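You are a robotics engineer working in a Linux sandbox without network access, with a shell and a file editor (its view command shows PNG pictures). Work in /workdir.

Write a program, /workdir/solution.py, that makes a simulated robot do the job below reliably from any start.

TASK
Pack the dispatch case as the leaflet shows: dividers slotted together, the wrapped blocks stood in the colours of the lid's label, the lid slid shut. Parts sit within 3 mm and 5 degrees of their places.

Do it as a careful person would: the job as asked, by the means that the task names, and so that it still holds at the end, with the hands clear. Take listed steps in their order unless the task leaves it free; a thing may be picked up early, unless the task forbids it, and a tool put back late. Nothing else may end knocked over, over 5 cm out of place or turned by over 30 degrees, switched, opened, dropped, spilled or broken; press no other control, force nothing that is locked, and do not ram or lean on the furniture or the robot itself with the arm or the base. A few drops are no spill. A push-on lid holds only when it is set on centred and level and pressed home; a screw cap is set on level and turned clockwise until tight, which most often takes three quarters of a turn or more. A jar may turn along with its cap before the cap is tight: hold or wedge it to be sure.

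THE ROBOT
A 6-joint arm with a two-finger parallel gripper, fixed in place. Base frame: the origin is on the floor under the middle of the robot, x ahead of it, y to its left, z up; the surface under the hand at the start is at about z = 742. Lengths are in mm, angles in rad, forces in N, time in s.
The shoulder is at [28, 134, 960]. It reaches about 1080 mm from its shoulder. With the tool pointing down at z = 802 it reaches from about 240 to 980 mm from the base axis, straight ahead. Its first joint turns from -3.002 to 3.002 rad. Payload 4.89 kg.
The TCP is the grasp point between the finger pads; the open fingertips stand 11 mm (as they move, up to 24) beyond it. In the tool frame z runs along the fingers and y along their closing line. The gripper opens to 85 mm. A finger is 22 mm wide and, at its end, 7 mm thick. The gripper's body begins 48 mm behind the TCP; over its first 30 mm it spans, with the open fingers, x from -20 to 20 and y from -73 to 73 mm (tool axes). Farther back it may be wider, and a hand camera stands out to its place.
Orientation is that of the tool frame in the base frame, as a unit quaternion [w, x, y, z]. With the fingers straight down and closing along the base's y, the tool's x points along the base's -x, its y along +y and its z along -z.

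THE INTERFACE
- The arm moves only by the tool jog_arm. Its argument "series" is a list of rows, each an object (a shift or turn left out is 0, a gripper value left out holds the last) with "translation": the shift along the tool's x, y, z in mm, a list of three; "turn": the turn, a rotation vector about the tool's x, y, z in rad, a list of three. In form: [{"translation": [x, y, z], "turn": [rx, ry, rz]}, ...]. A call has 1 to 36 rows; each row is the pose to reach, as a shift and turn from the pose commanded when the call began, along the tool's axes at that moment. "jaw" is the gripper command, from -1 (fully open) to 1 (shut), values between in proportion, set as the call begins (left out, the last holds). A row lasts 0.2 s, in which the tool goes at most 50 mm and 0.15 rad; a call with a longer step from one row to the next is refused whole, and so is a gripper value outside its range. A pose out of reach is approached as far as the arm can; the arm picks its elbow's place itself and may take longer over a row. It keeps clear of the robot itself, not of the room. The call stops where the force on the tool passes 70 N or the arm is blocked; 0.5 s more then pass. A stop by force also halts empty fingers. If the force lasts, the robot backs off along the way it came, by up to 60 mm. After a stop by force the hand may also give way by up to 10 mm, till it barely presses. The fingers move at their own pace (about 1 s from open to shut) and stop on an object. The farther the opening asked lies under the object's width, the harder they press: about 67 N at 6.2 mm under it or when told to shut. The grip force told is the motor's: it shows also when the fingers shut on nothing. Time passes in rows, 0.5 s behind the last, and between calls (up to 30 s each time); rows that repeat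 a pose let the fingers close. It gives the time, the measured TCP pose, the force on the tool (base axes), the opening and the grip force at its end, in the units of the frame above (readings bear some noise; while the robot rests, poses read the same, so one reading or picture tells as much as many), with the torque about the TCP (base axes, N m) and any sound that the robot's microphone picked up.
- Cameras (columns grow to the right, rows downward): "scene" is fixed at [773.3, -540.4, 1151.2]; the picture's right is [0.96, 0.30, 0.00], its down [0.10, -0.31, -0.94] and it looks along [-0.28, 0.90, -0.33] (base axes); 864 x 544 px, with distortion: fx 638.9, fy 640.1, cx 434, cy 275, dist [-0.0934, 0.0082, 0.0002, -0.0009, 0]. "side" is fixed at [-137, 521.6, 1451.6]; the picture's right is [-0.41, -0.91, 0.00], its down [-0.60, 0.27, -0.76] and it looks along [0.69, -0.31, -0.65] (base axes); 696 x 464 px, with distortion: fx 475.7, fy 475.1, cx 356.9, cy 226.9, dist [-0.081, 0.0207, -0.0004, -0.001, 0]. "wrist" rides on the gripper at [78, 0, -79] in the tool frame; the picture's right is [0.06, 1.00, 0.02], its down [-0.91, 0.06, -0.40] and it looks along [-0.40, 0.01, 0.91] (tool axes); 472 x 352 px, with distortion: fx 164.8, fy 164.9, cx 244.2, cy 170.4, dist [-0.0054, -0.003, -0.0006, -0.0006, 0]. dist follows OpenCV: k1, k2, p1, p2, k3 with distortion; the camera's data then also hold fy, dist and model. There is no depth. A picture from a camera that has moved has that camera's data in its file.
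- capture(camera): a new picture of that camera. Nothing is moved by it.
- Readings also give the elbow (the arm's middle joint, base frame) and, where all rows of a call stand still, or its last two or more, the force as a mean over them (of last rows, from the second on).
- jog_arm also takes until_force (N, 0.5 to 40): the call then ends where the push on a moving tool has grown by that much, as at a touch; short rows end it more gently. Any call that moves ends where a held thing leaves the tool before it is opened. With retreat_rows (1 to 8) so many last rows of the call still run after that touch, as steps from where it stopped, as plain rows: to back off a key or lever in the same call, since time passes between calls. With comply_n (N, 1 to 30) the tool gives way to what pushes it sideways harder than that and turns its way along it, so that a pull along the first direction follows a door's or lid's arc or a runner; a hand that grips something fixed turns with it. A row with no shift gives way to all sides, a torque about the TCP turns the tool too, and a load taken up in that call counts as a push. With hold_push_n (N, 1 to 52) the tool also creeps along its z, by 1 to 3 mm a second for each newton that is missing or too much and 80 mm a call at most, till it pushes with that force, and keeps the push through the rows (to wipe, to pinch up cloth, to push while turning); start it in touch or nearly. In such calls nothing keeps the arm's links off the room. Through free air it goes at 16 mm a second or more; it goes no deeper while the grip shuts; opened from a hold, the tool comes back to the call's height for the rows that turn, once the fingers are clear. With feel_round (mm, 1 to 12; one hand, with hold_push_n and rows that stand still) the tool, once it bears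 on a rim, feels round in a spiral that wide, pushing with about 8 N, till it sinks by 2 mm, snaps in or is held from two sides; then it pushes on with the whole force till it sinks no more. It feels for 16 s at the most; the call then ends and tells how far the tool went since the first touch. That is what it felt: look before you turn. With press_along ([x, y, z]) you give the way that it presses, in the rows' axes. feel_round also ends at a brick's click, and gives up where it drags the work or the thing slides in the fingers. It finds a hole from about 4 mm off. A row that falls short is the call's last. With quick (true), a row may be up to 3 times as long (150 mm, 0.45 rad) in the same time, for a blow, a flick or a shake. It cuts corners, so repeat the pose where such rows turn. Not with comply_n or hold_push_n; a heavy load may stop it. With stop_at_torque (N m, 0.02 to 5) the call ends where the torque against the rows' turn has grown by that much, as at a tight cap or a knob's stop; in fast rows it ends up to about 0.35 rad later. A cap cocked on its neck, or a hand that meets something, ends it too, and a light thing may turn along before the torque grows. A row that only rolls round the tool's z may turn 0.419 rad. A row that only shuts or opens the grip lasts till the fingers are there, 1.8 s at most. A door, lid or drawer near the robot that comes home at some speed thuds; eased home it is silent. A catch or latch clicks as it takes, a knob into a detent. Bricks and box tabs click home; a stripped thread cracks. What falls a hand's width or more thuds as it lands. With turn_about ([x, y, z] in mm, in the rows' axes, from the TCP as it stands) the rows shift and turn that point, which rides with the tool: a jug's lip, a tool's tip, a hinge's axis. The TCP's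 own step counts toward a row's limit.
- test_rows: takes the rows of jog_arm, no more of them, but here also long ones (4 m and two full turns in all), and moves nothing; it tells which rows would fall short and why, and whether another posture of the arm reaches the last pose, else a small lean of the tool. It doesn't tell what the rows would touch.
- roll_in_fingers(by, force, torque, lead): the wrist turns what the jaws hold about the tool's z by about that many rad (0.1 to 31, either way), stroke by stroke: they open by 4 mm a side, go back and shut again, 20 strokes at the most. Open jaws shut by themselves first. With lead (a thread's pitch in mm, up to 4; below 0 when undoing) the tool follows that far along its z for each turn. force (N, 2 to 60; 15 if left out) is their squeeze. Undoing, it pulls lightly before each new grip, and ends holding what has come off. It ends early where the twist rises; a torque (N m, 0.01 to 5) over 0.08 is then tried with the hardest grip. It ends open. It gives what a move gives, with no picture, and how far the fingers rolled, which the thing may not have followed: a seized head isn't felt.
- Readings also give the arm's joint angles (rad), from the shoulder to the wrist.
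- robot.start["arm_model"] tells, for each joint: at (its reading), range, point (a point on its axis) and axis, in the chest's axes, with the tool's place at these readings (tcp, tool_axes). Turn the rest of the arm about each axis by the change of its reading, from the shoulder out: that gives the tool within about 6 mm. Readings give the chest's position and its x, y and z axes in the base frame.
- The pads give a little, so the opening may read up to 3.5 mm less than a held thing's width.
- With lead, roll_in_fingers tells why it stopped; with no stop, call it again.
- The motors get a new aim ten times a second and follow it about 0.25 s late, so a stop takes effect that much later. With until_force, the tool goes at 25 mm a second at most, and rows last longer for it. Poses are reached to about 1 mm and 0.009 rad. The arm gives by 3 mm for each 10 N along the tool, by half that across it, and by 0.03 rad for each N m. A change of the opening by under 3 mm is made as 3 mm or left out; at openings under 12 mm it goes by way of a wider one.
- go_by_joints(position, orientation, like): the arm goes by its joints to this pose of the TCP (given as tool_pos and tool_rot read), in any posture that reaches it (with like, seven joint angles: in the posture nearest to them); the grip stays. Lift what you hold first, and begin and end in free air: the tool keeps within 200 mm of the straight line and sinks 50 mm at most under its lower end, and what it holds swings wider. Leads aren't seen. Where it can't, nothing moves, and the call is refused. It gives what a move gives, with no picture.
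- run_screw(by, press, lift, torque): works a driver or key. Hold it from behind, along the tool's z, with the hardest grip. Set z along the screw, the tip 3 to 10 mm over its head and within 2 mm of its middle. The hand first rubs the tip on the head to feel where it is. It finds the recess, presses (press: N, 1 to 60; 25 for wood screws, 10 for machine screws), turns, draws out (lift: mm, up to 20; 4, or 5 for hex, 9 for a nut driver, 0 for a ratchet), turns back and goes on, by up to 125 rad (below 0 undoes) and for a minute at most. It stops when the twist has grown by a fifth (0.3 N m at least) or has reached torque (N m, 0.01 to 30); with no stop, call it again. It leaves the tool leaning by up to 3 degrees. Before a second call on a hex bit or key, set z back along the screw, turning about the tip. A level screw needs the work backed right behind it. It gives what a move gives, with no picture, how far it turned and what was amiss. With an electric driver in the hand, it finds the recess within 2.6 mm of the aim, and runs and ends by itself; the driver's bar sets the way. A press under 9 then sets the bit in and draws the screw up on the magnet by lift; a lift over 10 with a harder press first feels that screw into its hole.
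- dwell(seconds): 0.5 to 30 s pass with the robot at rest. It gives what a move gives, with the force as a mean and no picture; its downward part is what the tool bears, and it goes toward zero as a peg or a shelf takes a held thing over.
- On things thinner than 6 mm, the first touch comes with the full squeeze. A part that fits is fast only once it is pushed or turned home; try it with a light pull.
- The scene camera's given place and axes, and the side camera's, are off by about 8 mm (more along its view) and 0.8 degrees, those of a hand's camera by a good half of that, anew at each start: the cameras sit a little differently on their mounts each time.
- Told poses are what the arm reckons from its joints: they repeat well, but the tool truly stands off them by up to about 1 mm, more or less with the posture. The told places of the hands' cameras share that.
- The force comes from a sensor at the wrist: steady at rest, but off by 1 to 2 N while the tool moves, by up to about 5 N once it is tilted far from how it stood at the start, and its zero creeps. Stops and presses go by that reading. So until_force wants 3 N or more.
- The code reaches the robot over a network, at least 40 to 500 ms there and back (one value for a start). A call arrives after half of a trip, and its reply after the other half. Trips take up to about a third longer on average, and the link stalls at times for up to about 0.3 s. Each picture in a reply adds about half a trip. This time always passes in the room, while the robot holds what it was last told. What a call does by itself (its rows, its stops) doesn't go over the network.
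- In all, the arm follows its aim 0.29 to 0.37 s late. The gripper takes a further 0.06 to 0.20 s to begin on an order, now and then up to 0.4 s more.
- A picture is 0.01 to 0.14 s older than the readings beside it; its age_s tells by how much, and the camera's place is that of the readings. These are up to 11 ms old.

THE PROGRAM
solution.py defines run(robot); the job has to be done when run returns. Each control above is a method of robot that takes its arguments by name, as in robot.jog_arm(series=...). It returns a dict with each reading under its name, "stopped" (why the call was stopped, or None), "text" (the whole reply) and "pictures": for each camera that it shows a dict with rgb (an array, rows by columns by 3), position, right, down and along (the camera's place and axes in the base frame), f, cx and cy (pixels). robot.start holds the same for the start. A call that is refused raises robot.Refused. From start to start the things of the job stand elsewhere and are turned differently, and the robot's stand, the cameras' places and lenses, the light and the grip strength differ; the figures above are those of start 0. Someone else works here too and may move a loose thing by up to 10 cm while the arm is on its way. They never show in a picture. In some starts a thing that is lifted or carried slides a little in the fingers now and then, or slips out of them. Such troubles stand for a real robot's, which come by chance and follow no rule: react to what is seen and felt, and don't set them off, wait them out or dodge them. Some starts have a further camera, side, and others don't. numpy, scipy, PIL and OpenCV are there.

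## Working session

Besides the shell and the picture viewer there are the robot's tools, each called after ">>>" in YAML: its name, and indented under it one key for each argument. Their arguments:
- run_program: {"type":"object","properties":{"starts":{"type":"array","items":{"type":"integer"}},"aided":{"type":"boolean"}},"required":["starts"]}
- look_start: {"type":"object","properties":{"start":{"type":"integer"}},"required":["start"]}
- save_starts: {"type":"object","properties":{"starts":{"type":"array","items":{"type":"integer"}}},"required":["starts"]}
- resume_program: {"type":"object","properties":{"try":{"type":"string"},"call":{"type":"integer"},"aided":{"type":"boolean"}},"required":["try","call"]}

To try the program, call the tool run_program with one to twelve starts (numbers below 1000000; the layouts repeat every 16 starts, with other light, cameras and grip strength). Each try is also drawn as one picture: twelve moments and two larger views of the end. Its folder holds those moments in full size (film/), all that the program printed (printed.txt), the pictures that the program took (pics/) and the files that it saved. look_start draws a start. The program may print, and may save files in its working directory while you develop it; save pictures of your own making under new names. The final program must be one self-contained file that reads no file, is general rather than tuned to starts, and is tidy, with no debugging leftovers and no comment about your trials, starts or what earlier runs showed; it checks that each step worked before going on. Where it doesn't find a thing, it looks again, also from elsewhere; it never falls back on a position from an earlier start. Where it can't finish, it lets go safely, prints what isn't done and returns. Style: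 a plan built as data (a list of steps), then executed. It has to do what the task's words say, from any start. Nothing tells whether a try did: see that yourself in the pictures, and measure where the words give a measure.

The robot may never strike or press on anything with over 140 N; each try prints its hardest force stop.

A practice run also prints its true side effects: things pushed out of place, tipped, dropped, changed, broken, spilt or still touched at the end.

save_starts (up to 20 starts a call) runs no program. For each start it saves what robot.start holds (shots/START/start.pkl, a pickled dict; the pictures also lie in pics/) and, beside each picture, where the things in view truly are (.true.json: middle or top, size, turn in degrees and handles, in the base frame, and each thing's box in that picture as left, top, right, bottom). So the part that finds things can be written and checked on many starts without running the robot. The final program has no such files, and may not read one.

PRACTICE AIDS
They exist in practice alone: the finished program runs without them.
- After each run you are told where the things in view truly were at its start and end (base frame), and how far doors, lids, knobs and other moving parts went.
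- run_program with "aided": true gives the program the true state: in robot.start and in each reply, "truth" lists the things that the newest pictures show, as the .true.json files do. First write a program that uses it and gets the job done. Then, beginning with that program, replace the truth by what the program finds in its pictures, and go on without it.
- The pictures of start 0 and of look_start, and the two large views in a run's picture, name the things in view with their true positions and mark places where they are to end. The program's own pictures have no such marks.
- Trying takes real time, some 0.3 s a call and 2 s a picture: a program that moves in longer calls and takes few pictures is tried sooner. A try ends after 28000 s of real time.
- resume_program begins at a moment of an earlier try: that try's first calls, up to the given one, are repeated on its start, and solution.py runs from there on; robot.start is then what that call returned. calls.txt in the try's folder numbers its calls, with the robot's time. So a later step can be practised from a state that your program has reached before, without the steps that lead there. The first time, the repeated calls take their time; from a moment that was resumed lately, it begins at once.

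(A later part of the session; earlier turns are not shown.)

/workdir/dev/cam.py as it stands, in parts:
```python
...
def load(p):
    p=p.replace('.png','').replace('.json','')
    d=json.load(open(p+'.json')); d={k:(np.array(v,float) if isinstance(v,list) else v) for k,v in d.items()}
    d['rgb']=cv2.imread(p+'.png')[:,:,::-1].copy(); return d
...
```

>>> run_program:
  starts: [6,8,3,10]
  aided: true

```text
start 6: the program ran to its end; ended at 70 s after 57 calls; force stops 0; side effects: none; picture: runs/006_start6/film.png
truly, at the start (base frame, mm): dispatch case middle [277.0, 640.0, 787.0], turned 101.0 degrees; long divider middle [0.0, 510.0, 767.0], turned 1.0 degrees; long divider middle [-1.0, 578.0, 767.0], turned -179.0 degrees; short divider middle [-2.0, 612.0, 767.0], turned 1.0 degrees; short divider middle [-1.0, 544.0, 767.0], turned 1.0 degrees; short divider middle [-2.0, 646.0, 767.0], turned -179.0 degrees; copper wrapped block middle [501.0, 424.0, 775.0], turned 103.0 degrees; silver wrapped block middle [156.0, 555.0, 775.0], turned 23.0 degrees; dark wrapped block middle [576.0, 600.0, 775.0], turned 39.0 degrees; silver wrapped block middle [549.0, 723.0, 775.0], turned -103.0 degrees; dark wrapped block middle [425.0, 399.0, 775.0], turned -25.0 degrees; copper wrapped block middle [353.0, 526.0, 775.0], turned 116.0 degrees; copper wrapped block middle [437.0, 485.0, 775.0], turned 142.0 degrees; dark wrapped block middle [512.0, 490.0, 775.0], turned -128.0 degrees; silver wrapped block middle [84.0, 608.0, 775.0], turned 138.0 degrees; dark wrapped block middle [455.0, 573.0, 775.0], turned 159.0 degrees
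truly, at the end (base frame, mm): dispatch case middle [278.0, 635.0, 787.0], turned 100.0 degrees; long divider middle [0.0, 510.0, 767.0], turned 1.0 degrees; long divider middle [-1.0, 578.0, 767.0], turned -179.0 degrees; short divider middle [-2.0, 612.0, 767.0], turned 1.0 degrees; short divider middle [-1.0, 544.0, 767.0], turned 1.0 degrees; short divider middle [-2.0, 646.0, 767.0], turned -179.0 degrees; copper wrapped block middle [501.0, 424.0, 775.0], turned 103.0 degrees; silver wrapped block middle [156.0, 555.0, 775.0], turned 23.0 degrees; dark wrapped block middle [576.0, 600.0, 775.0], turned 39.0 degrees; silver wrapped block middle [549.0, 723.0, 775.0], turned -103.0 degrees; dark wrapped block middle [425.0, 399.0, 775.0], turned -25.0 degrees; copper wrapped block middle [353.0, 526.0, 775.0], turned 116.0 degrees; copper wrapped block middle [437.0, 485.0, 775.0], turned 142.0 degrees; dark wrapped block middle [512.0, 490.0, 775.0], turned -128.0 degrees; silver wrapped block middle [84.0, 608.0, 775.0], turned 138.0 degrees; dark wrapped block middle [455.0, 573.0, 775.0], turned 159.0 degrees
top 826.0
go [290.45 570.8  840.  ] err [19.65 21.7   4.3 ] rerr mrad [-13.68  -6.99 453.3 ] F [0.3, 0.5, 0.9] open 0.0 q6 0.379 stopped in row 19: the force on the tool changed by as much as was asked; the commanded pose now lies on the row's line, as far along as the tool got t 44.5 [] 1.76
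time: 44.5
tool_pos: [310.1, 592.5, 844.3]
tool_rot: [0.003, -0.29, 0.957, -0.007]
ft_force: [0.3, 0.5, 0.9]
torque: [-0.05, 0.05, 0.01]
opening: 0.0
gripper_force: 51.8
joint angles: [0.969, 0.541, 0.0, 1.681, 2.218, 1.587, 0.379]
elbow: [177.9, 183.9, 1324.0]
joints allow a turn about the tool's z of: [2.618, -3.316]
chest position: [-0.2, 0.1, 960.2]
chest axes: [[1.0, 0.0, 0.0], [0.0, 1.0, 0.0], [0.0, 0.0, 1.0]]
stopped in row 19: the force on the tool changed by as much as was asked; the commanded pose now lies on the row's line, as far along as the tool got
time: 45.5
tool_pos: [310.1, 592.5, 844.4]
tool_rot: [0.003, -0.29, 0.957, -0.007]
ft_force: [-0.2, 0.4, 0.4]
mean force: [0.16, 0.4, 0.63]
torque: [-0.05, -0.03, 0.01]
opening: 0.0
gripper_force: 51.7
joint angles: [0.969, 0.541, 0.0, 1.681, 2.218, 1.587, 0.379]
elbow: [177.9, 183.9, 1324.0]
chest position: [-0.2, 0.1, 960.2]
chest axes: [[1.0, 0.0, 0.0], [0.0, 1.0, 0.0], [0.0, 0.0, 1.0]]
go [310.1 592.5 843.3] err [0.  0.1 1. ] rerr mrad [-1.91 -0.58 -0.01] F [0.2, -0.2, 3.1] open 0.0 q6 0.379 None t 46.9 [] 0.67
go [310.1 592.5 842.3] err [0.  0.1 2. ] rerr mrad [-1.91 -0.58 -0.01] F [0.1, -0.6, 5.0] open 0.0 q6 0.38 None t 48.2 [] 0.72
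go [310.1 592.5 841.3] err [0.  0.1 3. ] rerr mrad [-1.91 -0.58 -0.01] F [-0.6, -0.8, 7.3] open 0.0 q6 0.38 None t 49.5 [] 0.68

start 8: the program ran to its end; ended at 82 s after 57 calls; force stops 0; side effects: none; picture: runs/006_start8/film.png
truly, at the start (base frame, mm): dispatch case middle [575.0, 199.0, 776.0], turned -79.0 degrees; long divider middle [577.0, 419.0, 756.0], turned -88.0 degrees; long divider middle [613.0, 420.0, 756.0], turned -88.0 degrees; short divider middle [469.0, 415.0, 756.0], turned -88.0 degrees; short divider middle [505.0, 416.0, 756.0], turned -88.0 degrees; short divider middle [541.0, 418.0, 756.0], turned -88.0 degrees; copper wrapped block middle [556.0, -70.0, 765.0], turned 5.0 degrees; silver wrapped block middle [602.0, 23.0, 765.0], turned -61.0 degrees; dark wrapped block middle [652.0, 53.0, 765.0], turned 88.0 degrees; silver wrapped block middle [505.0, -88.0, 765.0], turned -123.0 degrees; dark wrapped block middle [444.0, 1.0, 765.0], turned -84.0 degrees; copper wrapped block middle [461.0, 47.0, 765.0], turned -2.0 degrees; copper wrapped block middle [696.0, -78.0, 765.0], turned 142.0 degrees; dark wrapped block middle [533.0, 23.0, 765.0], turned -87.0 degrees; silver wrapped block middle [408.0, -60.0, 765.0], turned -39.0 degrees; dark wrapped block middle [392.0, -204.0, 765.0], turned -35.0 degrees
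truly, at the end (base frame, mm): dispatch case middle [576.0, 197.0, 776.0], turned -79.0 degrees; long divider middle [577.0, 419.0, 756.0], turned -88.0 degrees; long divider middle [613.0, 420.0, 756.0], turned -88.0 degrees; short divider middle [469.0, 415.0, 756.0], turned -88.0 degrees; short divider middle [505.0, 416.0, 756.0], turned -88.0 degrees; short divider middle [541.0, 418.0, 756.0], turned -88.0 degrees; copper wrapped block middle [556.0, -70.0, 765.0], turned 5.0 degrees; silver wrapped block middle [602.0, 23.0, 765.0], turned -61.0 degrees; dark wrapped block middle [652.0, 53.0, 765.0], turned 88.0 degrees; silver wrapped block middle [505.0, -88.0, 765.0], turned -123.0 degrees; dark wrapped block middle [444.0, 1.0, 765.0], turned -84.0 degrees; copper wrapped block middle [461.0, 47.0, 765.0], turned -2.0 degrees; copper wrapped block middle [696.0, -78.0, 765.0], turned 142.0 degrees; dark wrapped block middle [533.0, 23.0, 765.0], turned -87.0 degrees; silver wrapped block middle [408.0, -60.0, 765.0], turned -39.0 degrees; dark wrapped block middle [392.0, -204.0, 765.0], turned -35.0 degrees
top 818.0
go [560.69 272.62 832.  ] err [-8.49 11.08 10.3 ] rerr mrad [-19.5    7.03 391.22] F [0.0, 1.0, 1.1] open 0.0 q6 -0.419 stopped in row 10: the force on the tool changed by as much as was asked; the commanded pose now lies on the row's line, as far along as the tool got t 52.1 [] 1.19
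time: 52.1
tool_pos: [552.2, 283.7, 842.3]
tool_rot: [-0.005, -0.349, 0.937, -0.009]
ft_force: [0.0, 1.0, 1.1]
torque: [-0.14, -0.04, 0.01]
opening: 0.0
gripper_force: 71.7
joint angles: [0.293, 0.405, 0.0, 1.911, 2.307, 1.592, -0.419]
elbow: [218.1, 54.8, 1351.1]
joints allow a turn about the tool's z of: [3.491, -2.618]
chest position: [-0.0, -0.0, 960.0]
chest axes: [[1.0, 0.0, 0.0], [0.0, 1.0, 0.0], [0.0, 0.0, 1.0]]
stopped in row 10: the force on the tool changed by as much as was asked; the commanded pose now lies on the row's line, as far along as the tool got
time: 53.4
tool_pos: [552.2, 283.7, 842.3]
tool_rot: [-0.005, -0.349, 0.937, -0.009]
ft_force: [-0.1, 1.0, 0.6]
mean force: [-0.44, 1.01, 0.78]
torque: [-0.14, -0.03, 0.0]
opening: 0.0
gripper_force: 71.5
joint angles: [0.293, 0.405, 0.0, 1.911, 2.307, 1.59, -0.419]
elbow: [218.1, 54.8, 1351.1]
chest position: [-0.0, -0.0, 960.0]
chest axes: [[1.0, 0.0, 0.0], [0.0, 1.0, 0.0], [0.0, 0.0, 1.0]]
go [552.2 283.7 841.3] err [0.1 0.  1. ] rerr mrad [-1.87 -0.7   0.01] F [-0.6, 1.0, 3.3] open 0.0 q6 -0.419 None t 54.9 [] 0.78
go [552.2 283.7 840.3] err [0.1 0.  1.9] rerr mrad [-1.87 -0.7   0.01] F [-1.2, 0.9, 5.5] open 0.0 q6 -0.419 None t 56.4 [] 0.8
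go [552.2 283.7 839.3] err [0.1 0.  2.9] rerr mrad [-1.87 -0.7   0.01] F [-1.4, 0.7, 8.1] open 0.0 q6 -0.419 None t 57.9 [] 0.77

start 3: the program ran to its end; ended at 76 s after 57 calls; force stops 0; side effects: none; picture: runs/006_start3/film.png
truly, at the start (base frame, mm): dispatch case middle [339.0, 756.0, 788.0], turned 22.0 degrees; long divider middle [135.0, 749.0, 767.0], turned -4.0 degrees; long divider middle [128.0, 642.0, 767.0], turned -4.0 degrees; short divider middle [137.0, 785.0, 767.0], turned -4.0 degrees; short divider middle [123.0, 679.0, 767.0], turned -4.0 degrees; short divider middle [133.0, 713.0, 767.0], turned -4.0 degrees; copper wrapped block middle [722.0, 542.0, 776.0], turned 81.0 degrees; silver wrapped block middle [481.0, 841.0, 776.0], turned -128.0 degrees; dark wrapped block middle [461.0, 544.0, 776.0], turned 86.0 degrees; silver wrapped block middle [521.0, 611.0, 776.0], turned 176.0 degrees; dark wrapped block middle [645.0, 631.0, 776.0], turned -26.0 degrees; copper wrapped block middle [597.0, 663.0, 776.0], turned 153.0 degrees; copper wrapped block middle [603.0, 517.0, 776.0], turned -172.0 degrees; dark wrapped block middle [741.0, 744.0, 776.0], turned 139.0 degrees; silver wrapped block middle [594.0, 593.0, 776.0], turned 53.0 degrees; dark wrapped block middle [579.0, 754.0, 776.0], turned -160.0 degrees
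truly, at the end (base frame, mm): dispatch case middle [339.0, 755.0, 788.0], turned 22.0 degrees; long divider middle [135.0, 749.0, 767.0], turned -4.0 degrees; long divider middle [128.0, 642.0, 767.0], turned -4.0 degrees; short divider middle [137.0, 785.0, 767.0], turned -4.0 degrees; short divider middle [123.0, 679.0, 767.0], turned -4.0 degrees; short divider middle [133.0, 713.0, 767.0], turned -4.0 degrees; copper wrapped block middle [722.0, 542.0, 776.0], turned 81.0 degrees; silver wrapped block middle [481.0, 841.0, 776.0], turned -128.0 degrees; dark wrapped block middle [461.0, 544.0, 776.0], turned 86.0 degrees; silver wrapped block middle [521.0, 611.0, 776.0], turned 176.0 degrees; dark wrapped block middle [645.0, 631.0, 776.0], turned -26.0 degrees; copper wrapped block middle [597.0, 663.0, 776.0], turned 153.0 degrees; copper wrapped block middle [603.0, 517.0, 776.0], turned -172.0 degrees; dark wrapped block middle [741.0, 744.0, 776.0], turned 139.0 degrees; silver wrapped block middle [594.0, 593.0, 776.0], turned 53.0 degrees; dark wrapped block middle [579.0, 754.0, 776.0], turned -160.0 degrees
top 830.0
go [269.92 728.09 844.  ] err [ 14.98 -24.69  10.  ] rerr mrad [-10.91  -9.87 493.89] F [-0.6, -0.6, 0.6] open 0.0 q6 -1.438 stopped in row 12: the force on the tool changed by as much as was asked; the commanded pose now lies on the row's line, as far along as the tool got t 48.7 [] 1.38
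time: 48.7
tool_pos: [284.9, 703.4, 854.0]
tool_rot: [0.002, 0.952, -0.305, 0.007]
ft_force: [-0.6, -0.6, 0.6]
torque: [0.1, -0.07, 0.01]
opening: 0.0
gripper_force: 54.4
joint angles: [1.084, 0.721, 0.0, 1.335, 2.056, 1.585, -1.438]
elbow: [185.0, 251.2, 1279.0]
joints allow a turn about the tool's z of: [4.363, -1.571]
chest position: [-0.1, -0.1, 960.1]
chest axes: [[1.0, 0.0, 0.0], [0.0, 1.0, 0.0], [0.0, 0.0, 1.0]]
stopped in row 12: the force on the tool changed by as much as was asked; the commanded pose now lies on the row's line, as far along as the tool got
time: 49.9
tool_pos: [284.9, 703.5, 854.0]
tool_rot: [0.001, 0.952, -0.305, 0.007]
ft_force: [-0.9, -0.6, 0.6]
mean force: [-0.81, -0.65, 0.98]
torque: [0.11, -0.11, 0.01]
opening: 0.0
gripper_force: 54.8
joint angles: [1.084, 0.721, 0.0, 1.335, 2.056, 1.585, -1.438]
elbow: [185.0, 251.2, 1279.0]
chest position: [-0.1, -0.1, 960.1]
chest axes: [[1.0, 0.0, 0.0], [0.0, 1.0, 0.0], [0.0, 0.0, 1.0]]
go [284.9 703.4 853. ] err [0.  0.  0.9] rerr mrad [ 1.91 -0.61  0.01] F [-1.0, -1.0, 3.4] open 0.0 q6 -1.438 None t 51.3 [] 0.71
go [284.9 703.4 852. ] err [0.  0.  1.9] rerr mrad [2.52 1.29 0.01] F [-1.4, -1.3, 5.5] open 0.0 q6 -1.44 None t 52.7 [] 0.71
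go [284.9 703.4 851. ] err [0.  0.  2.9] rerr mrad [2.52 1.29 0.01] F [-1.4, -1.8, 7.3] open 0.0 q6 -1.44 None t 54.1 [] 0.74

start 10: the program ran to its end; ended at 92 s after 57 calls; force stops 0; side effects: none; picture: runs/006_start10/film.png
truly, at the start (base frame, mm): dispatch case middle [291.0, 717.0, 779.0], turned -3.0 degrees; long divider middle [100.0, 759.0, 759.0], turned -4.0 degrees; long divider middle [95.0, 690.0, 759.0], turned 176.0 degrees; short divider middle [93.0, 656.0, 759.0], turned -4.0 degrees; short divider middle [97.0, 724.0, 759.0], turned 176.0 degrees; short divider middle [102.0, 793.0, 759.0], turned -4.0 degrees; copper wrapped block middle [639.0, 512.0, 767.0], turned 178.0 degrees; silver wrapped block middle [672.0, 801.0, 767.0], turned 114.0 degrees; dark wrapped block middle [556.0, 554.0, 767.0], turned 106.0 degrees; silver wrapped block middle [635.0, 673.0, 767.0], turned 25.0 degrees; dark wrapped block middle [543.0, 793.0, 767.0], turned 69.0 degrees; copper wrapped block middle [500.0, 598.0, 767.0], turned -10.0 degrees; copper wrapped block middle [612.0, 765.0, 767.0], turned -138.0 degrees; dark wrapped block middle [689.0, 621.0, 767.0], turned 174.0 degrees; silver wrapped block middle [672.0, 691.0, 767.0], turned -62.0 degrees; dark wrapped block middle [483.0, 711.0, 767.0], turned -164.0 degrees
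truly, at the end (base frame, mm): dispatch case middle [296.0, 718.0, 779.0], turned -4.0 degrees; long divider middle [100.0, 759.0, 759.0], turned -4.0 degrees; long divider middle [95.0, 690.0, 759.0], turned 176.0 degrees; short divider middle [93.0, 656.0, 759.0], turned -4.0 degrees; short divider middle [97.0, 724.0, 759.0], turned 176.0 degrees; short divider middle [102.0, 793.0, 759.0], turned -4.0 degrees; copper wrapped block middle [639.0, 512.0, 767.0], turned 178.0 degrees; silver wrapped block middle [672.0, 801.0, 767.0], turned 114.0 degrees; dark wrapped block middle [556.0, 554.0, 767.0], turned 106.0 degrees; silver wrapped block middle [635.0, 673.0, 767.0], turned 25.0 degrees; dark wrapped block middle [543.0, 793.0, 767.0], turned 69.0 degrees; copper wrapped block middle [500.0, 598.0, 767.0], turned -10.0 degrees; copper wrapped block middle [612.0, 765.0, 767.0], turned -138.0 degrees; dark wrapped block middle [689.0, 621.0, 767.0], turned 174.0 degrees; silver wrapped block middle [672.0, 691.0, 767.0], turned -62.0 degrees; dark wrapped block middle [483.0, 711.0, 767.0], turned -164.0 degrees
top 819.0
go [219.6  720.74 833.  ] err [ -2.6  -33.74   9.9 ] rerr mrad [ -8.33 -11.6  467.77] F [0.4, -0.2, 0.6] open 0.0 q6 -0.922 stopped in row 14: the force on the tool changed by as much as was asked; the commanded pose now lies on the row's line, as far along as the tool got t 58.0 [] 1.5
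time: 58.0
tool_pos: [217.0, 687.0, 842.9]
tool_rot: [-0.001, 0.862, -0.506, 0.007]
ft_force: [0.4, -0.2, 0.6]
torque: [0.02, 0.06, 0.0]
opening: 0.0
gripper_force: 57.7
joint angles: [1.159, 0.663, 0.0, 1.473, 2.136, 1.583, -0.922]
elbow: [158.0, 243.2, 1295.0]
joints allow a turn about the tool's z of: [3.84, -2.094]
chest position: [0.1, -0.2, 960.0]
chest axes: [[1.0, 0.0, 0.0], [0.0, 1.0, 0.0], [0.0, 0.0, 1.0]]
stopped in row 14: the force on the tool changed by as much as was asked; the commanded pose now lies on the row's line, as far along as the tool got
time: 59.4
tool_pos: [217.0, 687.1, 842.9]
tool_rot: [-0.001, 0.862, -0.506, 0.007]
ft_force: [0.4, -0.3, 0.5]
mean force: [0.39, -0.19, 0.83]
torque: [0.02, 0.07, -0.01]
opening: 0.0
gripper_force: 57.1
joint angles: [1.159, 0.663, 0.0, 1.473, 2.136, 1.583, -0.922]
elbow: [158.0, 243.2, 1295.0]
chest position: [0.1, -0.2, 960.0]
chest axes: [[1.0, 0.0, 0.0], [0.0, 1.0, 0.0], [0.0, 0.0, 1.0]]
go [217.  687.  841.9] err [0.1 0.1 0.9] rerr mrad [2.74 0.71 0.02] F [0.4, 0.1, 3.1] open 0.0 q6 -0.922 None t 60.9 [] 0.85
go [217.  687.  840.9] err [0.1 0.1 1.9] rerr mrad [2.74 0.71 0.02] F [0.1, -0.7, 5.4] open 0.0 q6 -0.922 None t 62.5 [] 0.94
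go [217.  687.  839.9] err [0.1 0.1 2.9] rerr mrad [2.74 0.71 0.02] F [0.1, -1.3, 7.3] open 0.0 q6 -0.922 None t 64.0 [] 0.87
```

```bash
cd /workdir; head -c 600 runs/006_start8/printed.txt; python3 -c "
import pickle,numpy as np
T,log=pickle.load(open('runs/006_start8/data.pkl','rb'))
for t,p,o in log[:18]: print(t,o['tool_pos'],o['tool_rot'],o['joint angles'][-1],o['time'],[l for l in o['text'].split('\n') if not l.split(':')[0] in ('time','tool_pos','tool_rot','ft_force','torque','opening','gripper_force','joint angles','elbow','chest position','chest axes','mean force')])
"
```

```text
top 818.0
go [560.69 272.62 832.  ] err [-8.49 11.08 10.3 ] rerr mrad [-19.5    7.03 391.22] F [0.0, 1.0, 1.1] open 0.0 q6 -0.419 stopped in row 10: the force on the tool changed by as much as was asked; the commanded pose now lies on the row's line, as far along as the tool got t 52.1 [] 1.19
time: 52.1
tool_pos: [552.2, 283.7, 842.3]
tool_rot: [-0.005, -0.349, 0.937, -0.009]
ft_force: [0.0, 1.0, 1.1]
torque: [-0.14, -0.04, 0.01]
opening: 0.0
gripper_force: 71.7
joint angles: [0.293, 0.405, 0.0, 1.911, 2.307, 1.592, -0.419]
elbow: [218.1, 54.8, 1351.1]
joints allow a turn about the tool's z olookout [507.1, 174.4, 1041.6] [0.097, -0.184, 0.978, 0.019] -0.311 2.0 ["joints allow a turn about the tool's z of: [3.316, -2.618]"]
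arc [381.1, 345.5, 931.8] [0.069, -0.398, 0.914, 0.03] -0.307 4.7 ["joints allow a turn about the tool's z of: [3.316, -2.618]"]
arc [483.1, 209.2, 932.3] [0.073, -0.228, 0.971, 0.019] -0.312 6.9 ["joints allow a turn about the tool's z of: [3.316, -2.618]"]
arc [528.4, 62.7, 932.1] [0.075, -0.068, 0.995, 0.007] -0.314 9.2 ["joints allow a turn about the tool's z of: [3.316, -2.618]"]
arc [525.0, -82.3, 931.7] [0.074, 0.088, 0.993, -0.007] -0.305 11.4 ["joints allow a turn about the tool's z of: [3.316, -2.618]"]
arc [478.1, -218.9, 932.3] [0.073, 0.238, 0.968, -0.019] -0.307 13.7 ["joints allow a turn about the tool's z of: [3.316, -2.618]"]
arc2 [597.4, -125.2, 931.4] [-0.001, -0.621, 0.784, 0.003] -1.815 18.0 ["joints allow a turn about the tool's z of: [4.887, -1.222]"]
arc2 [608.8, 54.2, 932.0] [0.0, 0.739, -0.674, 0.001] -1.81 20.4 ["joints allow a turn about the tool's z of: [4.887, -1.222]"]
arc2 [610.9, 27.0, 932.3] [0.002, 0.99, -0.138, -0.002] -3.058 23.6 ['out of reach, approached as far as the arm can: row 10 (row 10: joint 6 at its end (1 is at the shoulder); short by 5.0 mm and 0.175 rad)', "joints allow a turn about the tool's z of: [6.109, 0.0]"]
arc2 [631.1, 36.2, 931.8] [0.004, 0.992, -0.123, 0.0] -3.063 25.1 ['out of reach, approached as far as the arm can: row 1 (row 1: joint 6 at its end (1 is at the shoulder); short by 20.0 mm and 0.052 rad)', "joints allow a turn about the tool's z of: [6.109, 0.0]"]
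cal [500.5, 128.8, 866.3] [0.005, 0.783, -0.622, 0.003] -1.805 28.2 ["joints allow a turn about the tool's z of: [4.712, -1.222]"]
cal [500.3, 130.0, 866.2] [0.005, 0.999, -0.043, 0.001] -3.06 31.5 ['out of reach, approached as far as the arm can: row 10 (row 10: joint 6 at its end (1 is at the shoulder); short by 1.0 mm and 0.105 rad)', "joints allow a turn about the tool's z of: [6.109, 0.0]"]
cal [500.3, 130.1, 866.2] [0.009, 0.999, -0.039, -0.001] -3.061 33.0 ['out of reach, approached as far as the arm can: row 1 (row 1: joint 6 at its end (1 is at the shoulder); short by 1.0 mm and 0.122 rad)', "joints allow a turn about the tool's z of: [6.109, 0.0]"]
cal [499.8, 131.2, 866.2] [0.009, 0.999, -0.039, -0.001] -3.058 34.6 ['out of reach, approached as far as the arm can: row 1 (row 1: joint 6 at its end (1 is at the shoulder); short by 1.0 mm and 0.14 rad)', "joints allow a turn about the tool's z of: [6.109, 0.0]"]
case [593.9, 221.4, 857.0] [0.01, 0.882, -0.472, 0.004] -1.991 42.6 ["joints allow a turn about the tool's z of: [5.061, -1.047]"]
case [593.9, 221.3, 857.5] [-0.005, -0.29, 0.957, -0.01] -0.421 46.4 ["joints allow a turn about the tool's z of: [3.491, -2.618]"]
long [576.7, 419.3, 850.5] [0.001, 0.721, -0.693, 0.0] -1.131 63.4 ["joints allow a turn about the tool's z of: [4.189, -1.92]"]
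short [468.6, 414.1, 849.7] [0.001, 0.721, -0.693, 0.0] -1.049 68.0 ["joints allow a turn about the tool's z of: [4.014, -1.92]"]
```

```bash
cd /workdir; mkdir -p src; cat > src/p1_arm.py <<'E'
"""Pack the dispatch case: slot the dividers in, stand the blocks as the lid's label shows, slide the lid shut.

Lengths are in mm, angles in rad, forces in N. A pose is a 4 x 4 matrix in the base frame.
"""
from dataclasses import dataclass, field, replace
from itertools import product

import cv2
import numpy as np
from scipy.spatial.transform import Rotation

PI = np.pi
UP = np.array([0.0, 0.0, 1.0])


class Trouble(Exception):
    """A step did not go as it should; it may be tried again."""


# ---------------------------------------------------------------- poses

def wrap(angle, period=2 * PI):
    return (angle + period / 2) % period - period / 2


def unit(angle):
    return np.array([np.cos(angle), np.sin(angle)])


def shift(x=0.0, y=0.0, z=0.0):
    pose = np.eye(4)
    pose[:3, 3] = x, y, z
    return pose


def turn(x=0.0, y=0.0, z=0.0):
    pose = np.eye(4)
    pose[:3, :3] = cv2.Rodrigues(np.array([x, y, z], float))[0]
    return pose


def inv(pose):
    out = np.eye(4)
    out[:3, :3] = pose[:3, :3].T
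    out[:3, 3] = -pose[:3, :3].T @ pose[:3, 3]
    return out


def apply(pose, points):
    return np.asarray(points) @ pose[:3, :3].T + pose[:3, 3]


def rotvec(pose):
    return Rotation.from_matrix(pose[:3, :3]).as_rotvec()


def yaw_of(pose):
    """The heading of a pose's x axis, taken from its y axis so that a lean about y doesn't matter."""
    return np.arctan2(-pose[0, 1], pose[1, 1])


def pointing_down(x, y, z, yaw, lean=0.0):
    """A tool pose with the hand camera towards `yaw`; `lean` swings the fingers away from the camera's side."""
    return shift(x, y, z) @ turn(z=yaw) @ turn(x=PI) @ turn(y=-lean)


# ---------------------------------------------------------------- the arm

UPPER_ARM, FOREARM, WRIST_ASIDE, WRIST_LINK, HAND_LENGTH = 425.0, 392.0, 134.0, 100.0, 242.0
ROLL_LIMIT = 2.9
FULL_OPENING = 85.0


def fingertip(opening):
    """How far the fingertips stand beyond the TCP: they swing on links of 57.5 mm."""
    return np.sqrt(57.5 ** 2 - (opening / 2 - 5.7) ** 2) - 33.0


class Arm:
    """Moves the tool to poses in the base frame and keeps the latest readings."""

    def __init__(self, robot):
        self.robot = robot
        start = robot.start
        self.shoulder = np.add(start["chest position"], start["arm_model"]["point"][0])
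        self.read(start)
        self.aim = self.pose.copy()

    def read(self, reply):
        w, x, y, z = reply["tool_rot"]
        self.pose = shift(*reply["tool_pos"])
        self.pose[:3, :3] = Rotation.from_quat([x, y, z, w]).as_matrix()
        self.opening = reply["opening"]
        self.force = np.array(reply.get("mean force", reply["ft_force"]), float)
        self.torque = np.array(reply["torque"], float)

    def bearing(self, point):
        return np.arctan2(point[1] - self.shoulder[1], point[0] - self.shoulder[0])

    def posture(self, pose):
        """For a tool pose: the first joint's angle, the last joint's, and the reach that the arm has to spare."""
        x, z = pose[:3, 0], pose[:3, 2]
        wrist = pose[:3, 3] - HAND_LENGTH * z - self.shoulder
        pan = np.arctan2(wrist[1], wrist[0]) - np.arcsin(min(1.0, WRIST_ASIDE / np.hypot(*wrist[:2])))
        link = np.cross(z, [-np.sin(pan), np.cos(pan), 0.0])
        link /= np.linalg.norm(link)
        end = wrist - WRIST_LINK * link
        roll = np.arctan2(x @ np.cross(link, z), -x @ link)
        return pan, roll, UPPER_ARM + FOREARM - np.hypot(end[:2] @ unit(pan), end[2])

    def reaches(self, *poses):
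        return all(abs(roll) < ROLL_LIMIT and spare > 5 for _, roll, spare in map(self.posture, poses))

    def path(self, goal, step):
        """Poses from the present aim to the goal, turning the way round that the last joint allows."""
        (pan0, roll0, _), (pan1, roll1, _) = self.posture(self.aim), self.posture(goal)
        about = wrap(pan1 - pan0) - (roll1 - roll0)
        spin = about + wrap(yaw_of(goal) - yaw_of(self.aim) - about)
        rest = rotvec(inv(self.aim) @ turn(z=-spin) @ goal)
        way = goal[:3, 3] - self.aim[:3, 3]
        count = int(max(np.linalg.norm(way) / step, (abs(spin) + np.linalg.norm(rest)) / 0.145) - 1e-6) + 1
        poses = []
        for part in np.arange(1, count + 1) / count:
            pose = turn(z=spin * part) @ self.aim @ turn(*rest * part)
            pose[:3, 3] = self.aim[:3, 3] + way * part
            poses.append(pose)
        return poses

    def follow(self, poses, **options):
        """Goes through the poses, one row each. False if the arm stopped or fell short."""
        for first in range(0, len(poses), 36):
            part = poses[first:first + 36]
            steps = [inv(self.aim) @ pose for pose in part]
            rows = [{"translation": s[:3, 3].tolist(), "turn": rotvec(s).tolist()} for s in steps]
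            reply = self.robot.jog_arm(series=rows, **options)
            self.read(reply)
            if reply["stopped"] or "out of reach" in reply["text"]:
                self.aim = self.pose.copy()
                return False
            self.aim = part[-1]
        return True

    def move(self, goal, step=45.0, rest=0, **options):
        """Goes straight to the goal by `step` mm a row and stands there for `rest` rows."""
        return self.follow(self.path(goal, step) + [goal] * rest, **options)

    def move_by(self, way, **options):
        return self.move(shift(*way) @ self.aim, **options)

    def jaws(self, opening):
        self.follow([self.aim], jaw=jaw_command(opening))


def jaw_command(opening):
    return float(np.clip(1 - 2 * opening / FULL_OPENING, -1, 1))

E
cat src/p1_arm.py > solution.py; cat >> solution.py <<'E'
import pickle
def run(robot):
    a=Arm(robot); rad=np.radians
    T=robot.start['truth']
    case=[t for t in T if 'case' in t['name']][0]
    c=np.array(case['centre'][:2]); z0=case['foot_top_z'][0]; O=a.shoulder[:2]
    log=[]
    def cap(tag):
        o=robot.capture(camera='wrist'); log.append((tag,o['pictures']['wrist'],a.pose.copy(),a.opening,a.aim.copy()))
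    def at(xy,z,rel,tilt=0,**k):
        if not a.move(pointing_down(*xy,z,a.bearing(xy)+PI+rel,tilt),rest=1,**k): print('short',len(log))
    S=robot.start['pictures']['scene']; aim=(S['position']+S['along']*(800-S['position'][2])/S['along'][2])[:2]
    at(O+unit(a.bearing(aim))*480,742+300,0,0.2); cap('lookout')
    az=a.bearing(c); r=np.linalg.norm(c-O)
    for d in (250,50,-130,-300,-470):
        at(O+unit(az+d/r)*(r-80),742+190,0,0.15); cap('arc')
    for d,rel in ((-330,1.57),(-150,1.57),(-220,-1.57),(200,-1.57)):
        at(O+unit(az+d/r)*(r-(0 if d<0 else 100)),742+190,rel); cap('arc2')
    l=O+unit(az)*(r-130)
    for rel in (-2.6,-1.1,0.5,2.0):
        at(l,742+125,rel); cap('cal')
    def rel_of(xy,yaw,per): return wrap(rad(yaw)-a.bearing(xy)-PI,per)
    at(c,z0+125,rel_of(c,case['yaw'],np.pi),jaw=1); cap('case')
    at(c,z0+125,rel_of(c,case['yaw']+90,np.pi),jaw=1); cap('case')
    w=c-unit(rad(case['yaw']))*(case['size'][0]/2-5)
    at(w,z0+125,rel_of(w,case['yaw'],np.pi))
    top=case['foot_top_z'][1]
    a.move_by([0,0,top+30-a.aim[2,3]])
    a.move_by([0,0,-15],step=1,until_force=5); print('touch',round(a.pose[2,3]-top,1),a.force); cap('touch')
    a.move_by([0,0,40])
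    for name in ('long','short','silver','dark'):
        t=min([t for t in T if name in t['name']],key=lambda t:np.linalg.norm(t['centre'][:2])); p=np.array(t['centre'][:2])
        rel=rel_of(p,t['yaw'],np.pi if 'div' in t['name'] else np.pi/2)
        at(p,z0+140,rel,jaw=0); at(p,z0+115,rel); cap(name); at(p,z0+140,rel)
    pickle.dump((T,log),open('data.pkl','wb'))
E
```

```text
(no output)
```

>>> run_program:
  starts: [0,1,3,6,7,8,10,13]
  aided: true

```text
start 0: the program ran to its end; ended at 82 s after 53 calls; force stops 0; side effects: none; picture: runs/007_start0/film.png
truly, at the start (base frame, mm): dispatch case middle [572.0, 422.0, 782.0], turned -37.0 degrees; long divider middle [365.0, 520.0, 762.0], turned -42.0 degrees; long divider middle [388.0, 545.0, 762.0], turned -42.0 degrees; short divider middle [309.0, 446.0, 758.0], turned -49.0 degrees; short divider middle [342.0, 495.0, 762.0], turned -42.0 degrees; short divider middle [410.0, 570.0, 762.0], turned -42.0 degrees; copper wrapped block middle [674.0, 86.0, 770.0], turned -166.0 degrees; silver wrapped block middle [723.0, 54.0, 770.0], turned -166.0 degrees; dark wrapped block middle [822.0, 149.0, 770.0], turned -7.0 degrees; silver wrapped block middle [691.0, 265.0, 770.0], turned 47.0 degrees; dark wrapped block middle [748.0, 178.0, 770.0], turned 139.0 degrees; copper wrapped block middle [537.0, 308.0, 770.0], turned 16.0 degrees; copper wrapped block middle [580.0, 81.0, 770.0], turned 61.0 degrees; dark wrapped block middle [671.0, 359.0, 770.0], turned -68.0 degrees; silver wrapped block middle [652.0, 26.0, 770.0], turned 34.0 degrees; dark wrapped block middle [735.0, 313.0, 770.0], turned 126.0 degrees
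truly, at the end (base frame, mm): dispatch case middle [572.0, 422.0, 782.0], turned -37.0 degrees; long divider middle [365.0, 520.0, 762.0], turned -42.0 degrees; long divider middle [388.0, 545.0, 762.0], turned -42.0 degrees; short divider middle [309.0, 446.0, 758.0], turned -49.0 degrees; short divider middle [342.0, 495.0, 762.0], turned -42.0 degrees; short divider middle [410.0, 570.0, 762.0], turned -42.0 degrees; copper wrapped block middle [674.0, 86.0, 770.0], turned -166.0 degrees; silver wrapped block middle [723.0, 54.0, 770.0], turned -166.0 degrees; dark wrapped block middle [822.0, 149.0, 770.0], turned -7.0 degrees; silver wrapped block middle [691.0, 265.0, 770.0], turned 47.0 degrees; dark wrapped block middle [748.0, 178.0, 770.0], turned 139.0 degrees; copper wrapped block middle [537.0, 308.0, 770.0], turned 16.0 degrees; copper wrapped block middle [580.0, 81.0, 770.0], turned 61.0 degrees; dark wrapped block middle [671.0, 359.0, 770.0], turned -68.0 degrees; silver wrapped block middle [652.0, 26.0, 770.0], turned 34.0 degrees; dark wrapped block middle [735.0, 313.0, 770.0], turned 126.0 degrees
touch 23.9 [-0.3  0.   0.8]

start 1: the program ran to its end; ended at 82 s after 53 calls; force stops 0; side effects: none; picture: runs/007_start1/film.png
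truly, at the start (base frame, mm): dispatch case middle [163.0, 667.0, 788.0], turned -173.0 degrees; long divider middle [-17.0, 620.0, 769.0], turned 4.0 degrees; long divider middle [-19.0, 654.0, 769.0], turned 4.0 degrees; short divider middle [-11.0, 520.0, 769.0], turned 4.0 degrees; short divider middle [-13.0, 554.0, 769.0], turned 4.0 degrees; short divider middle [-15.0, 587.0, 769.0], turned 4.0 degrees; copper wrapped block middle [336.0, 582.0, 777.0], turned 85.0 degrees; silver wrapped block middle [357.0, 644.0, 777.0], turned 128.0 degrees; dark wrapped block middle [473.0, 654.0, 777.0], turned -111.0 degrees; silver wrapped block middle [372.0, 542.0, 777.0], turned 120.0 degrees; dark wrapped block middle [426.0, 467.0, 777.0], turned 127.0 degrees; copper wrapped block middle [313.0, 656.0, 777.0], turned -95.0 degrees; copper wrapped block middle [473.0, 442.0, 777.0], turned -63.0 degrees; dark wrapped block middle [401.0, 733.0, 777.0], turned -9.0 degrees; silver wrapped block middle [551.0, 692.0, 777.0], turned -89.0 degrees; dark wrapped block middle [565.0, 516.0, 777.0], turned 105.0 degrees
truly, at the end (base frame, mm): dispatch case middle [163.0, 667.0, 788.0], turned -173.0 degrees; long divider middle [-17.0, 620.0, 769.0], turned 4.0 degrees; long divider middle [-19.0, 654.0, 769.0], turned 4.0 degrees; short divider middle [-11.0, 520.0, 769.0], turned 4.0 degrees; short divider middle [-13.0, 554.0, 769.0], turned 4.0 degrees; short divider middle [-15.0, 587.0, 769.0], turned 4.0 degrees; copper wrapped block middle [336.0, 582.0, 777.0], turned 85.0 degrees; silver wrapped block middle [357.0, 644.0, 777.0], turned 128.0 degrees; dark wrapped block middle [473.0, 654.0, 777.0], turned -111.0 degrees; silver wrapped block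 middle [372.0, 542.0, 777.0], turned 120.0 degrees; dark wrapped block middle [426.0, 467.0, 777.0], turned 127.0 degrees; copper wrapped block middle [313.0, 656.0, 777.0], turned -95.0 degrees; copper wrapped block middle [473.0, 442.0, 777.0], turned -63.0 degrees; dark wrapped block middle [401.0, 733.0, 777.0], turned -9.0 degrees; silver wrapped block middle [551.0, 692.0, 777.0], turned -89.0 degrees; dark wrapped block middle [565.0, 516.0, 777.0], turned 105.0 degrees
touch 23.1 [-0.3  0.2  0.8]

start 3: the program ran to its end; ended at 78 s after 53 calls; force stops 0; side effects: none; picture: runs/007_start3/film.png
truly, at the start (base frame, mm): dispatch case middle [339.0, 756.0, 788.0], turned 22.0 degrees; long divider middle [135.0, 749.0, 767.0], turned -4.0 degrees; long divider middle [128.0, 642.0, 767.0], turned -4.0 degrees; short divider middle [137.0, 785.0, 767.0], turned -4.0 degrees; short divider middle [123.0, 679.0, 767.0], turned -4.0 degrees; short divider middle [133.0, 713.0, 767.0], turned -4.0 degrees; copper wrapped block middle [722.0, 542.0, 776.0], turned 81.0 degrees; silver wrapped block middle [481.0, 841.0, 776.0], turned -128.0 degrees; dark wrapped block middle [461.0, 544.0, 776.0], turned 86.0 degrees; silver wrapped block middle [521.0, 611.0, 776.0], turned 176.0 degrees; dark wrapped block middle [645.0, 631.0, 776.0], turned -26.0 degrees; copper wrapped block middle [597.0, 663.0, 776.0], turned 153.0 degrees; copper wrapped block middle [603.0, 517.0, 776.0], turned -172.0 degrees; dark wrapped block middle [741.0, 744.0, 776.0], turned 139.0 degrees; silver wrapped block middle [594.0, 593.0, 776.0], turned 53.0 degrees; dark wrapped block middle [579.0, 754.0, 776.0], turned -160.0 degrees
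truly, at the end (base frame, mm): dispatch case middle [339.0, 756.0, 788.0], turned 22.0 degrees; long divider middle [135.0, 749.0, 767.0], turned -4.0 degrees; long divider middle [128.0, 642.0, 767.0], turned -4.0 degrees; short divider middle [137.0, 785.0, 767.0], turned -4.0 degrees; short divider middle [123.0, 679.0, 767.0], turned -4.0 degrees; short divider middle [133.0, 713.0, 767.0], turned -4.0 degrees; copper wrapped block middle [722.0, 542.0, 776.0], turned 81.0 degrees; silver wrapped block middle [481.0, 841.0, 776.0], turned -128.0 degrees; dark wrapped block middle [461.0, 544.0, 776.0], turned 86.0 degrees; silver wrapped block middle [521.0, 611.0, 776.0], turned 176.0 degrees; dark wrapped block middle [645.0, 631.0, 776.0], turned -26.0 degrees; copper wrapped block middle [597.0, 663.0, 776.0], turned 153.0 degrees; copper wrapped block middle [603.0, 517.0, 776.0], turned -172.0 degrees; dark wrapped block middle [741.0, 744.0, 776.0], turned 139.0 degrees; silver wrapped block middle [594.0, 593.0, 776.0], turned 53.0 degrees; dark wrapped block middle [579.0, 754.0, 776.0], turned -160.0 degrees
touch 24.0 [-0.3  0.   0.6]

start 6: the program ran to its end; ended at 71 s after 53 calls; force stops 0; side effects: none; picture: runs/007_start6/film.png
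truly, at the start (base frame, mm): dispatch case middle [277.0, 640.0, 787.0], turned 101.0 degrees; long divider middle [0.0, 510.0, 767.0], turned 1.0 degrees; long divider middle [-1.0, 578.0, 767.0], turned -179.0 degrees; short divider middle [-2.0, 612.0, 767.0], turned 1.0 degrees; short divider middle [-1.0, 544.0, 767.0], turned 1.0 degrees; short divider middle [-2.0, 646.0, 767.0], turned -179.0 degrees; copper wrapped block middle [501.0, 424.0, 775.0], turned 103.0 degrees; silver wrapped block middle [156.0, 555.0, 775.0], turned 23.0 degrees; dark wrapped block middle [576.0, 600.0, 775.0], turned 39.0 degrees; silver wrapped block middle [549.0, 723.0, 775.0], turned -103.0 degrees; dark wrapped block middle [425.0, 399.0, 775.0], turned -25.0 degrees; copper wrapped block middle [353.0, 526.0, 775.0], turned 116.0 degrees; copper wrapped block middle [437.0, 485.0, 775.0], turned 142.0 degrees; dark wrapped block middle [512.0, 490.0, 775.0], turned -128.0 degrees; silver wrapped block middle [84.0, 608.0, 775.0], turned 138.0 degrees; dark wrapped block middle [455.0, 573.0, 775.0], turned 159.0 degrees
truly, at the end (base frame, mm): dispatch case middle [277.0, 640.0, 787.0], turned 101.0 degrees; long divider middle [0.0, 510.0, 767.0], turned 1.0 degrees; long divider middle [-1.0, 578.0, 767.0], turned -179.0 degrees; short divider middle [-2.0, 612.0, 767.0], turned 1.0 degrees; short divider middle [-1.0, 544.0, 767.0], turned 1.0 degrees; short divider middle [-2.0, 646.0, 767.0], turned -179.0 degrees; copper wrapped block middle [501.0, 424.0, 775.0], turned 103.0 degrees; silver wrapped block middle [156.0, 555.0, 775.0], turned 23.0 degrees; dark wrapped block middle [576.0, 600.0, 775.0], turned 39.0 degrees; silver wrapped block middle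 [549.0, 723.0, 775.0], turned -103.0 degrees; dark wrapped block middle [425.0, 399.0, 775.0], turned -25.0 degrees; copper wrapped block middle [353.0, 526.0, 775.0], turned 116.0 degrees; copper wrapped block middle [437.0, 485.0, 775.0], turned 142.0 degrees; dark wrapped block middle [512.0, 490.0, 775.0], turned -128.0 degrees; silver wrapped block middle [84.0, 608.0, 775.0], turned 138.0 degrees; dark wrapped block middle [455.0, 573.0, 775.0], turned 159.0 degrees
touch 24.5 [0.4 0.1 0.8]

start 7: the program ran to its end; ended at 95 s after 53 calls; force stops 0; side effects: none; picture: runs/007_start7/film.png
truly, at the start (base frame, mm): dispatch case middle [605.0, 406.0, 772.0], turned -66.0 degrees; long divider middle [395.0, 568.0, 753.0], turned -41.0 degrees; long divider middle [418.0, 594.0, 753.0], turned -41.0 degrees; short divider middle [328.0, 491.0, 753.0], turned -41.0 degrees; short divider middle [351.0, 517.0, 753.0], turned -41.0 degrees; short divider middle [373.0, 542.0, 753.0], turned -41.0 degrees; copper wrapped block middle [652.0, 150.0, 761.0], turned -62.0 degrees; silver wrapped block middle [571.0, 170.0, 761.0], turned -66.0 degrees; dark wrapped block middle [787.0, 198.0, 761.0], turned -45.0 degrees; silver wrapped block middle [614.0, 195.0, 761.0], turned -33.0 degrees; dark wrapped block middle [670.0, 263.0, 761.0], turned 139.0 degrees; copper wrapped block middle [700.0, 19.0, 761.0], turned 120.0 degrees; copper wrapped block middle [703.0, 191.0, 761.0], turned -35.0 degrees; dark wrapped block middle [762.0, 154.0, 761.0], turned -66.0 degrees; silver wrapped block middle [397.0, 391.0, 761.0], turned 106.0 degrees; dark wrapped block middle [923.0, 262.0, 761.0], turned 8.0 degrees
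truly, at the end (base frame, mm): dispatch case middle [605.0, 406.0, 772.0], turned -66.0 degrees; long divider middle [395.0, 568.0, 753.0], turned -41.0 degrees; long divider middle [418.0, 594.0, 753.0], turned -41.0 degrees; short divider middle [328.0, 491.0, 753.0], turned -41.0 degrees; short divider middle [351.0, 517.0, 753.0], turned -41.0 degrees; short divider middle [373.0, 542.0, 753.0], turned -41.0 degrees; copper wrapped block middle [652.0, 150.0, 761.0], turned -62.0 degrees; silver wrapped block middle [571.0, 170.0, 761.0], turned -66.0 degrees; dark wrapped block middle [787.0, 198.0, 761.0], turned -45.0 degrees; silver wrapped block middle [614.0, 195.0, 761.0], turned -33.0 degrees; dark wrapped block middle [670.0, 263.0, 761.0], turned 139.0 degrees; copper wrapped block middle [700.0, 19.0, 761.0], turned 120.0 degrees; copper wrapped block middle [703.0, 191.0, 761.0], turned -35.0 degrees; dark wrapped block middle [762.0, 154.0, 761.0], turned -66.0 degrees; silver wrapped block middle [397.0, 391.0, 761.0], turned 106.0 degrees; dark wrapped block middle [923.0, 262.0, 761.0], turned 8.0 degrees
touch 24.0 [0.2 0.2 1. ]

start 8: the program ran to its end; ended at 81 s after 53 calls; force stops 0; side effects: none; picture: runs/007_start8/film.png
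truly, at the start (base frame, mm): dispatch case middle [575.0, 199.0, 776.0], turned -79.0 degrees; long divider middle [577.0, 419.0, 756.0], turned -88.0 degrees; long divider middle [613.0, 420.0, 756.0], turned -88.0 degrees; short divider middle [469.0, 415.0, 756.0], turned -88.0 degrees; short divider middle [505.0, 416.0, 756.0], turned -88.0 degrees; short divider middle [541.0, 418.0, 756.0], turned -88.0 degrees; copper wrapped block middle [556.0, -70.0, 765.0], turned 5.0 degrees; silver wrapped block middle [602.0, 23.0, 765.0], turned -61.0 degrees; dark wrapped block middle [652.0, 53.0, 765.0], turned 88.0 degrees; silver wrapped block middle [505.0, -88.0, 765.0], turned -123.0 degrees; dark wrapped block middle [444.0, 1.0, 765.0], turned -84.0 degrees; copper wrapped block middle [461.0, 47.0, 765.0], turned -2.0 degrees; copper wrapped block middle [696.0, -78.0, 765.0], turned 142.0 degrees; dark wrapped block middle [533.0, 23.0, 765.0], turned -87.0 degrees; silver wrapped block middle [408.0, -60.0, 765.0], turned -39.0 degrees; dark wrapped block middle [392.0, -204.0, 765.0], turned -35.0 degrees
truly, at the end (base frame, mm): dispatch case middle [575.0, 199.0, 776.0], turned -79.0 degrees; long divider middle [577.0, 419.0, 756.0], turned -88.0 degrees; long divider middle [613.0, 420.0, 756.0], turned -88.0 degrees; short divider middle [469.0, 415.0, 756.0], turned -88.0 degrees; short divider middle [505.0, 416.0, 756.0], turned -88.0 degrees; short divider middle [541.0, 418.0, 756.0], turned -88.0 degrees; copper wrapped block middle [556.0, -70.0, 765.0], turned 5.0 degrees; silver wrapped block middle [602.0, 23.0, 765.0], turned -61.0 degrees; dark wrapped block middle [652.0, 53.0, 765.0], turned 88.0 degrees; silver wrapped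 block middle [505.0, -88.0, 765.0], turned -123.0 degrees; dark wrapped block middle [444.0, 1.0, 765.0], turned -84.0 degrees; copper wrapped block middle [461.0, 47.0, 765.0], turned -2.0 degrees; copper wrapped block middle [696.0, -78.0, 765.0], turned 142.0 degrees; dark wrapped block middle [533.0, 23.0, 765.0], turned -87.0 degrees; silver wrapped block middle [408.0, -60.0, 765.0], turned -39.0 degrees; dark wrapped block middle [392.0, -204.0, 765.0], turned -35.0 degrees
touch 24.5 [0.4 1.  0.8]

start 10: the program ran to its end; ended at 98 s after 53 calls; force stops 0; side effects: none; picture: runs/007_start10/film.png
truly, at the start (base frame, mm): dispatch case middle [291.0, 717.0, 779.0], turned -3.0 degrees; long divider middle [100.0, 759.0, 759.0], turned -4.0 degrees; long divider middle [95.0, 690.0, 759.0], turned 176.0 degrees; short divider middle [93.0, 656.0, 759.0], turned -4.0 degrees; short divider middle [97.0, 724.0, 759.0], turned 176.0 degrees; short divider middle [102.0, 793.0, 759.0], turned -4.0 degrees; copper wrapped block middle [639.0, 512.0, 767.0], turned 178.0 degrees; silver wrapped block middle [672.0, 801.0, 767.0], turned 114.0 degrees; dark wrapped block middle [556.0, 554.0, 767.0], turned 106.0 degrees; silver wrapped block middle [635.0, 673.0, 767.0], turned 25.0 degrees; dark wrapped block middle [543.0, 793.0, 767.0], turned 69.0 degrees; copper wrapped block middle [500.0, 598.0, 767.0], turned -10.0 degrees; copper wrapped block middle [612.0, 765.0, 767.0], turned -138.0 degrees; dark wrapped block middle [689.0, 621.0, 767.0], turned 174.0 degrees; silver wrapped block middle [672.0, 691.0, 767.0], turned -62.0 degrees; dark wrapped block middle [483.0, 711.0, 767.0], turned -164.0 degrees
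truly, at the end (base frame, mm): dispatch case middle [363.0, 693.0, 779.0], turned -3.0 degrees; long divider middle [100.0, 759.0, 759.0], turned -4.0 degrees; long divider middle [95.0, 690.0, 759.0], turned 176.0 degrees; short divider middle [93.0, 656.0, 759.0], turned -4.0 degrees; short divider middle [97.0, 724.0, 759.0], turned 176.0 degrees; short divider middle [102.0, 793.0, 759.0], turned -4.0 degrees; copper wrapped block middle [639.0, 512.0, 767.0], turned 178.0 degrees; silver wrapped block middle [672.0, 801.0, 767.0], turned 114.0 degrees; dark wrapped block middle [556.0, 554.0, 767.0], turned 106.0 degrees; silver wrapped block middle [635.0, 673.0, 767.0], turned 25.0 degrees; dark wrapped block middle [543.0, 793.0, 767.0], turned 69.0 degrees; copper wrapped block middle [500.0, 598.0, 767.0], turned -10.0 degrees; copper wrapped block middle [612.0, 765.0, 767.0], turned -138.0 degrees; dark wrapped block middle [689.0, 621.0, 767.0], turned 174.0 degrees; silver wrapped block middle [672.0, 691.0, 767.0], turned -62.0 degrees; dark wrapped block middle [483.0, 711.0, 767.0], turned -164.0 degrees
touch 23.8 [ 0.4 -0.2 -0.2]

start 13: the program ran to its end; ended at 84 s after 53 calls; force stops 0; side effects: none; picture: runs/007_start13/film.png
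truly, at the start (base frame, mm): dispatch case middle [229.0, 773.0, 776.0], turned -1.0 degrees; long divider middle [0.0, 638.0, 756.0], turned 2.0 degrees; long divider middle [-1.0, 672.0, 756.0], turned 2.0 degrees; short divider middle [-2.0, 707.0, 756.0], turned 2.0 degrees; short divider middle [-4.0, 775.0, 756.0], turned 2.0 degrees; short divider middle [-3.0, 741.0, 756.0], turned 2.0 degrees; copper wrapped block middle [441.0, 746.0, 764.0], turned 128.0 degrees; silver wrapped block middle [419.0, 797.0, 764.0], turned 151.0 degrees; dark wrapped block middle [500.0, 584.0, 764.0], turned -64.0 degrees; silver wrapped block middle [376.0, 723.0, 764.0], turned 14.0 degrees; dark wrapped block middle [466.0, 667.0, 764.0], turned 35.0 degrees; copper wrapped block middle [429.0, 842.0, 764.0], turned 133.0 degrees; copper wrapped block middle [608.0, 606.0, 764.0], turned 89.0 degrees; dark wrapped block middle [519.0, 856.0, 764.0], turned 53.0 degrees; silver wrapped block middle [338.0, 616.0, 764.0], turned 77.0 degrees; dark wrapped block middle [523.0, 679.0, 764.0], turned -20.0 degrees
truly, at the end (base frame, mm): dispatch case middle [229.0, 773.0, 776.0], turned -1.0 degrees; long divider middle [0.0, 638.0, 756.0], turned 2.0 degrees; long divider middle [-1.0, 672.0, 756.0], turned 2.0 degrees; short divider middle [-2.0, 707.0, 756.0], turned 2.0 degrees; short divider middle [-4.0, 775.0, 756.0], turned 2.0 degrees; short divider middle [-3.0, 741.0, 756.0], turned 2.0 degrees; copper wrapped block middle [441.0, 746.0, 764.0], turned 128.0 degrees; silver wrapped block middle [419.0, 797.0, 764.0], turned 151.0 degrees; dark wrapped block middle [500.0, 584.0, 764.0], turned -64.0 degrees; silver wrapped block middle [376.0, 723.0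, 764.0], turned 14.0 degrees; dark wrapped block middle [466.0, 667.0, 764.0], turned 35.0 degrees; copper wrapped block middle [429.0, 842.0, 764.0], turned 133.0 degrees; copper wrapped block middle [608.0, 606.0, 764.0], turned 89.0 degrees; dark wrapped block middle [519.0, 856.0, 764.0], turned 53.0 degrees; silver wrapped block middle [338.0, 616.0, 764.0], turned 77.0 degrees; dark wrapped block middle [523.0, 679.0, 764.0], turned -20.0 degrees
touch 23.6 [-0.4 -0.3  0.1]
```

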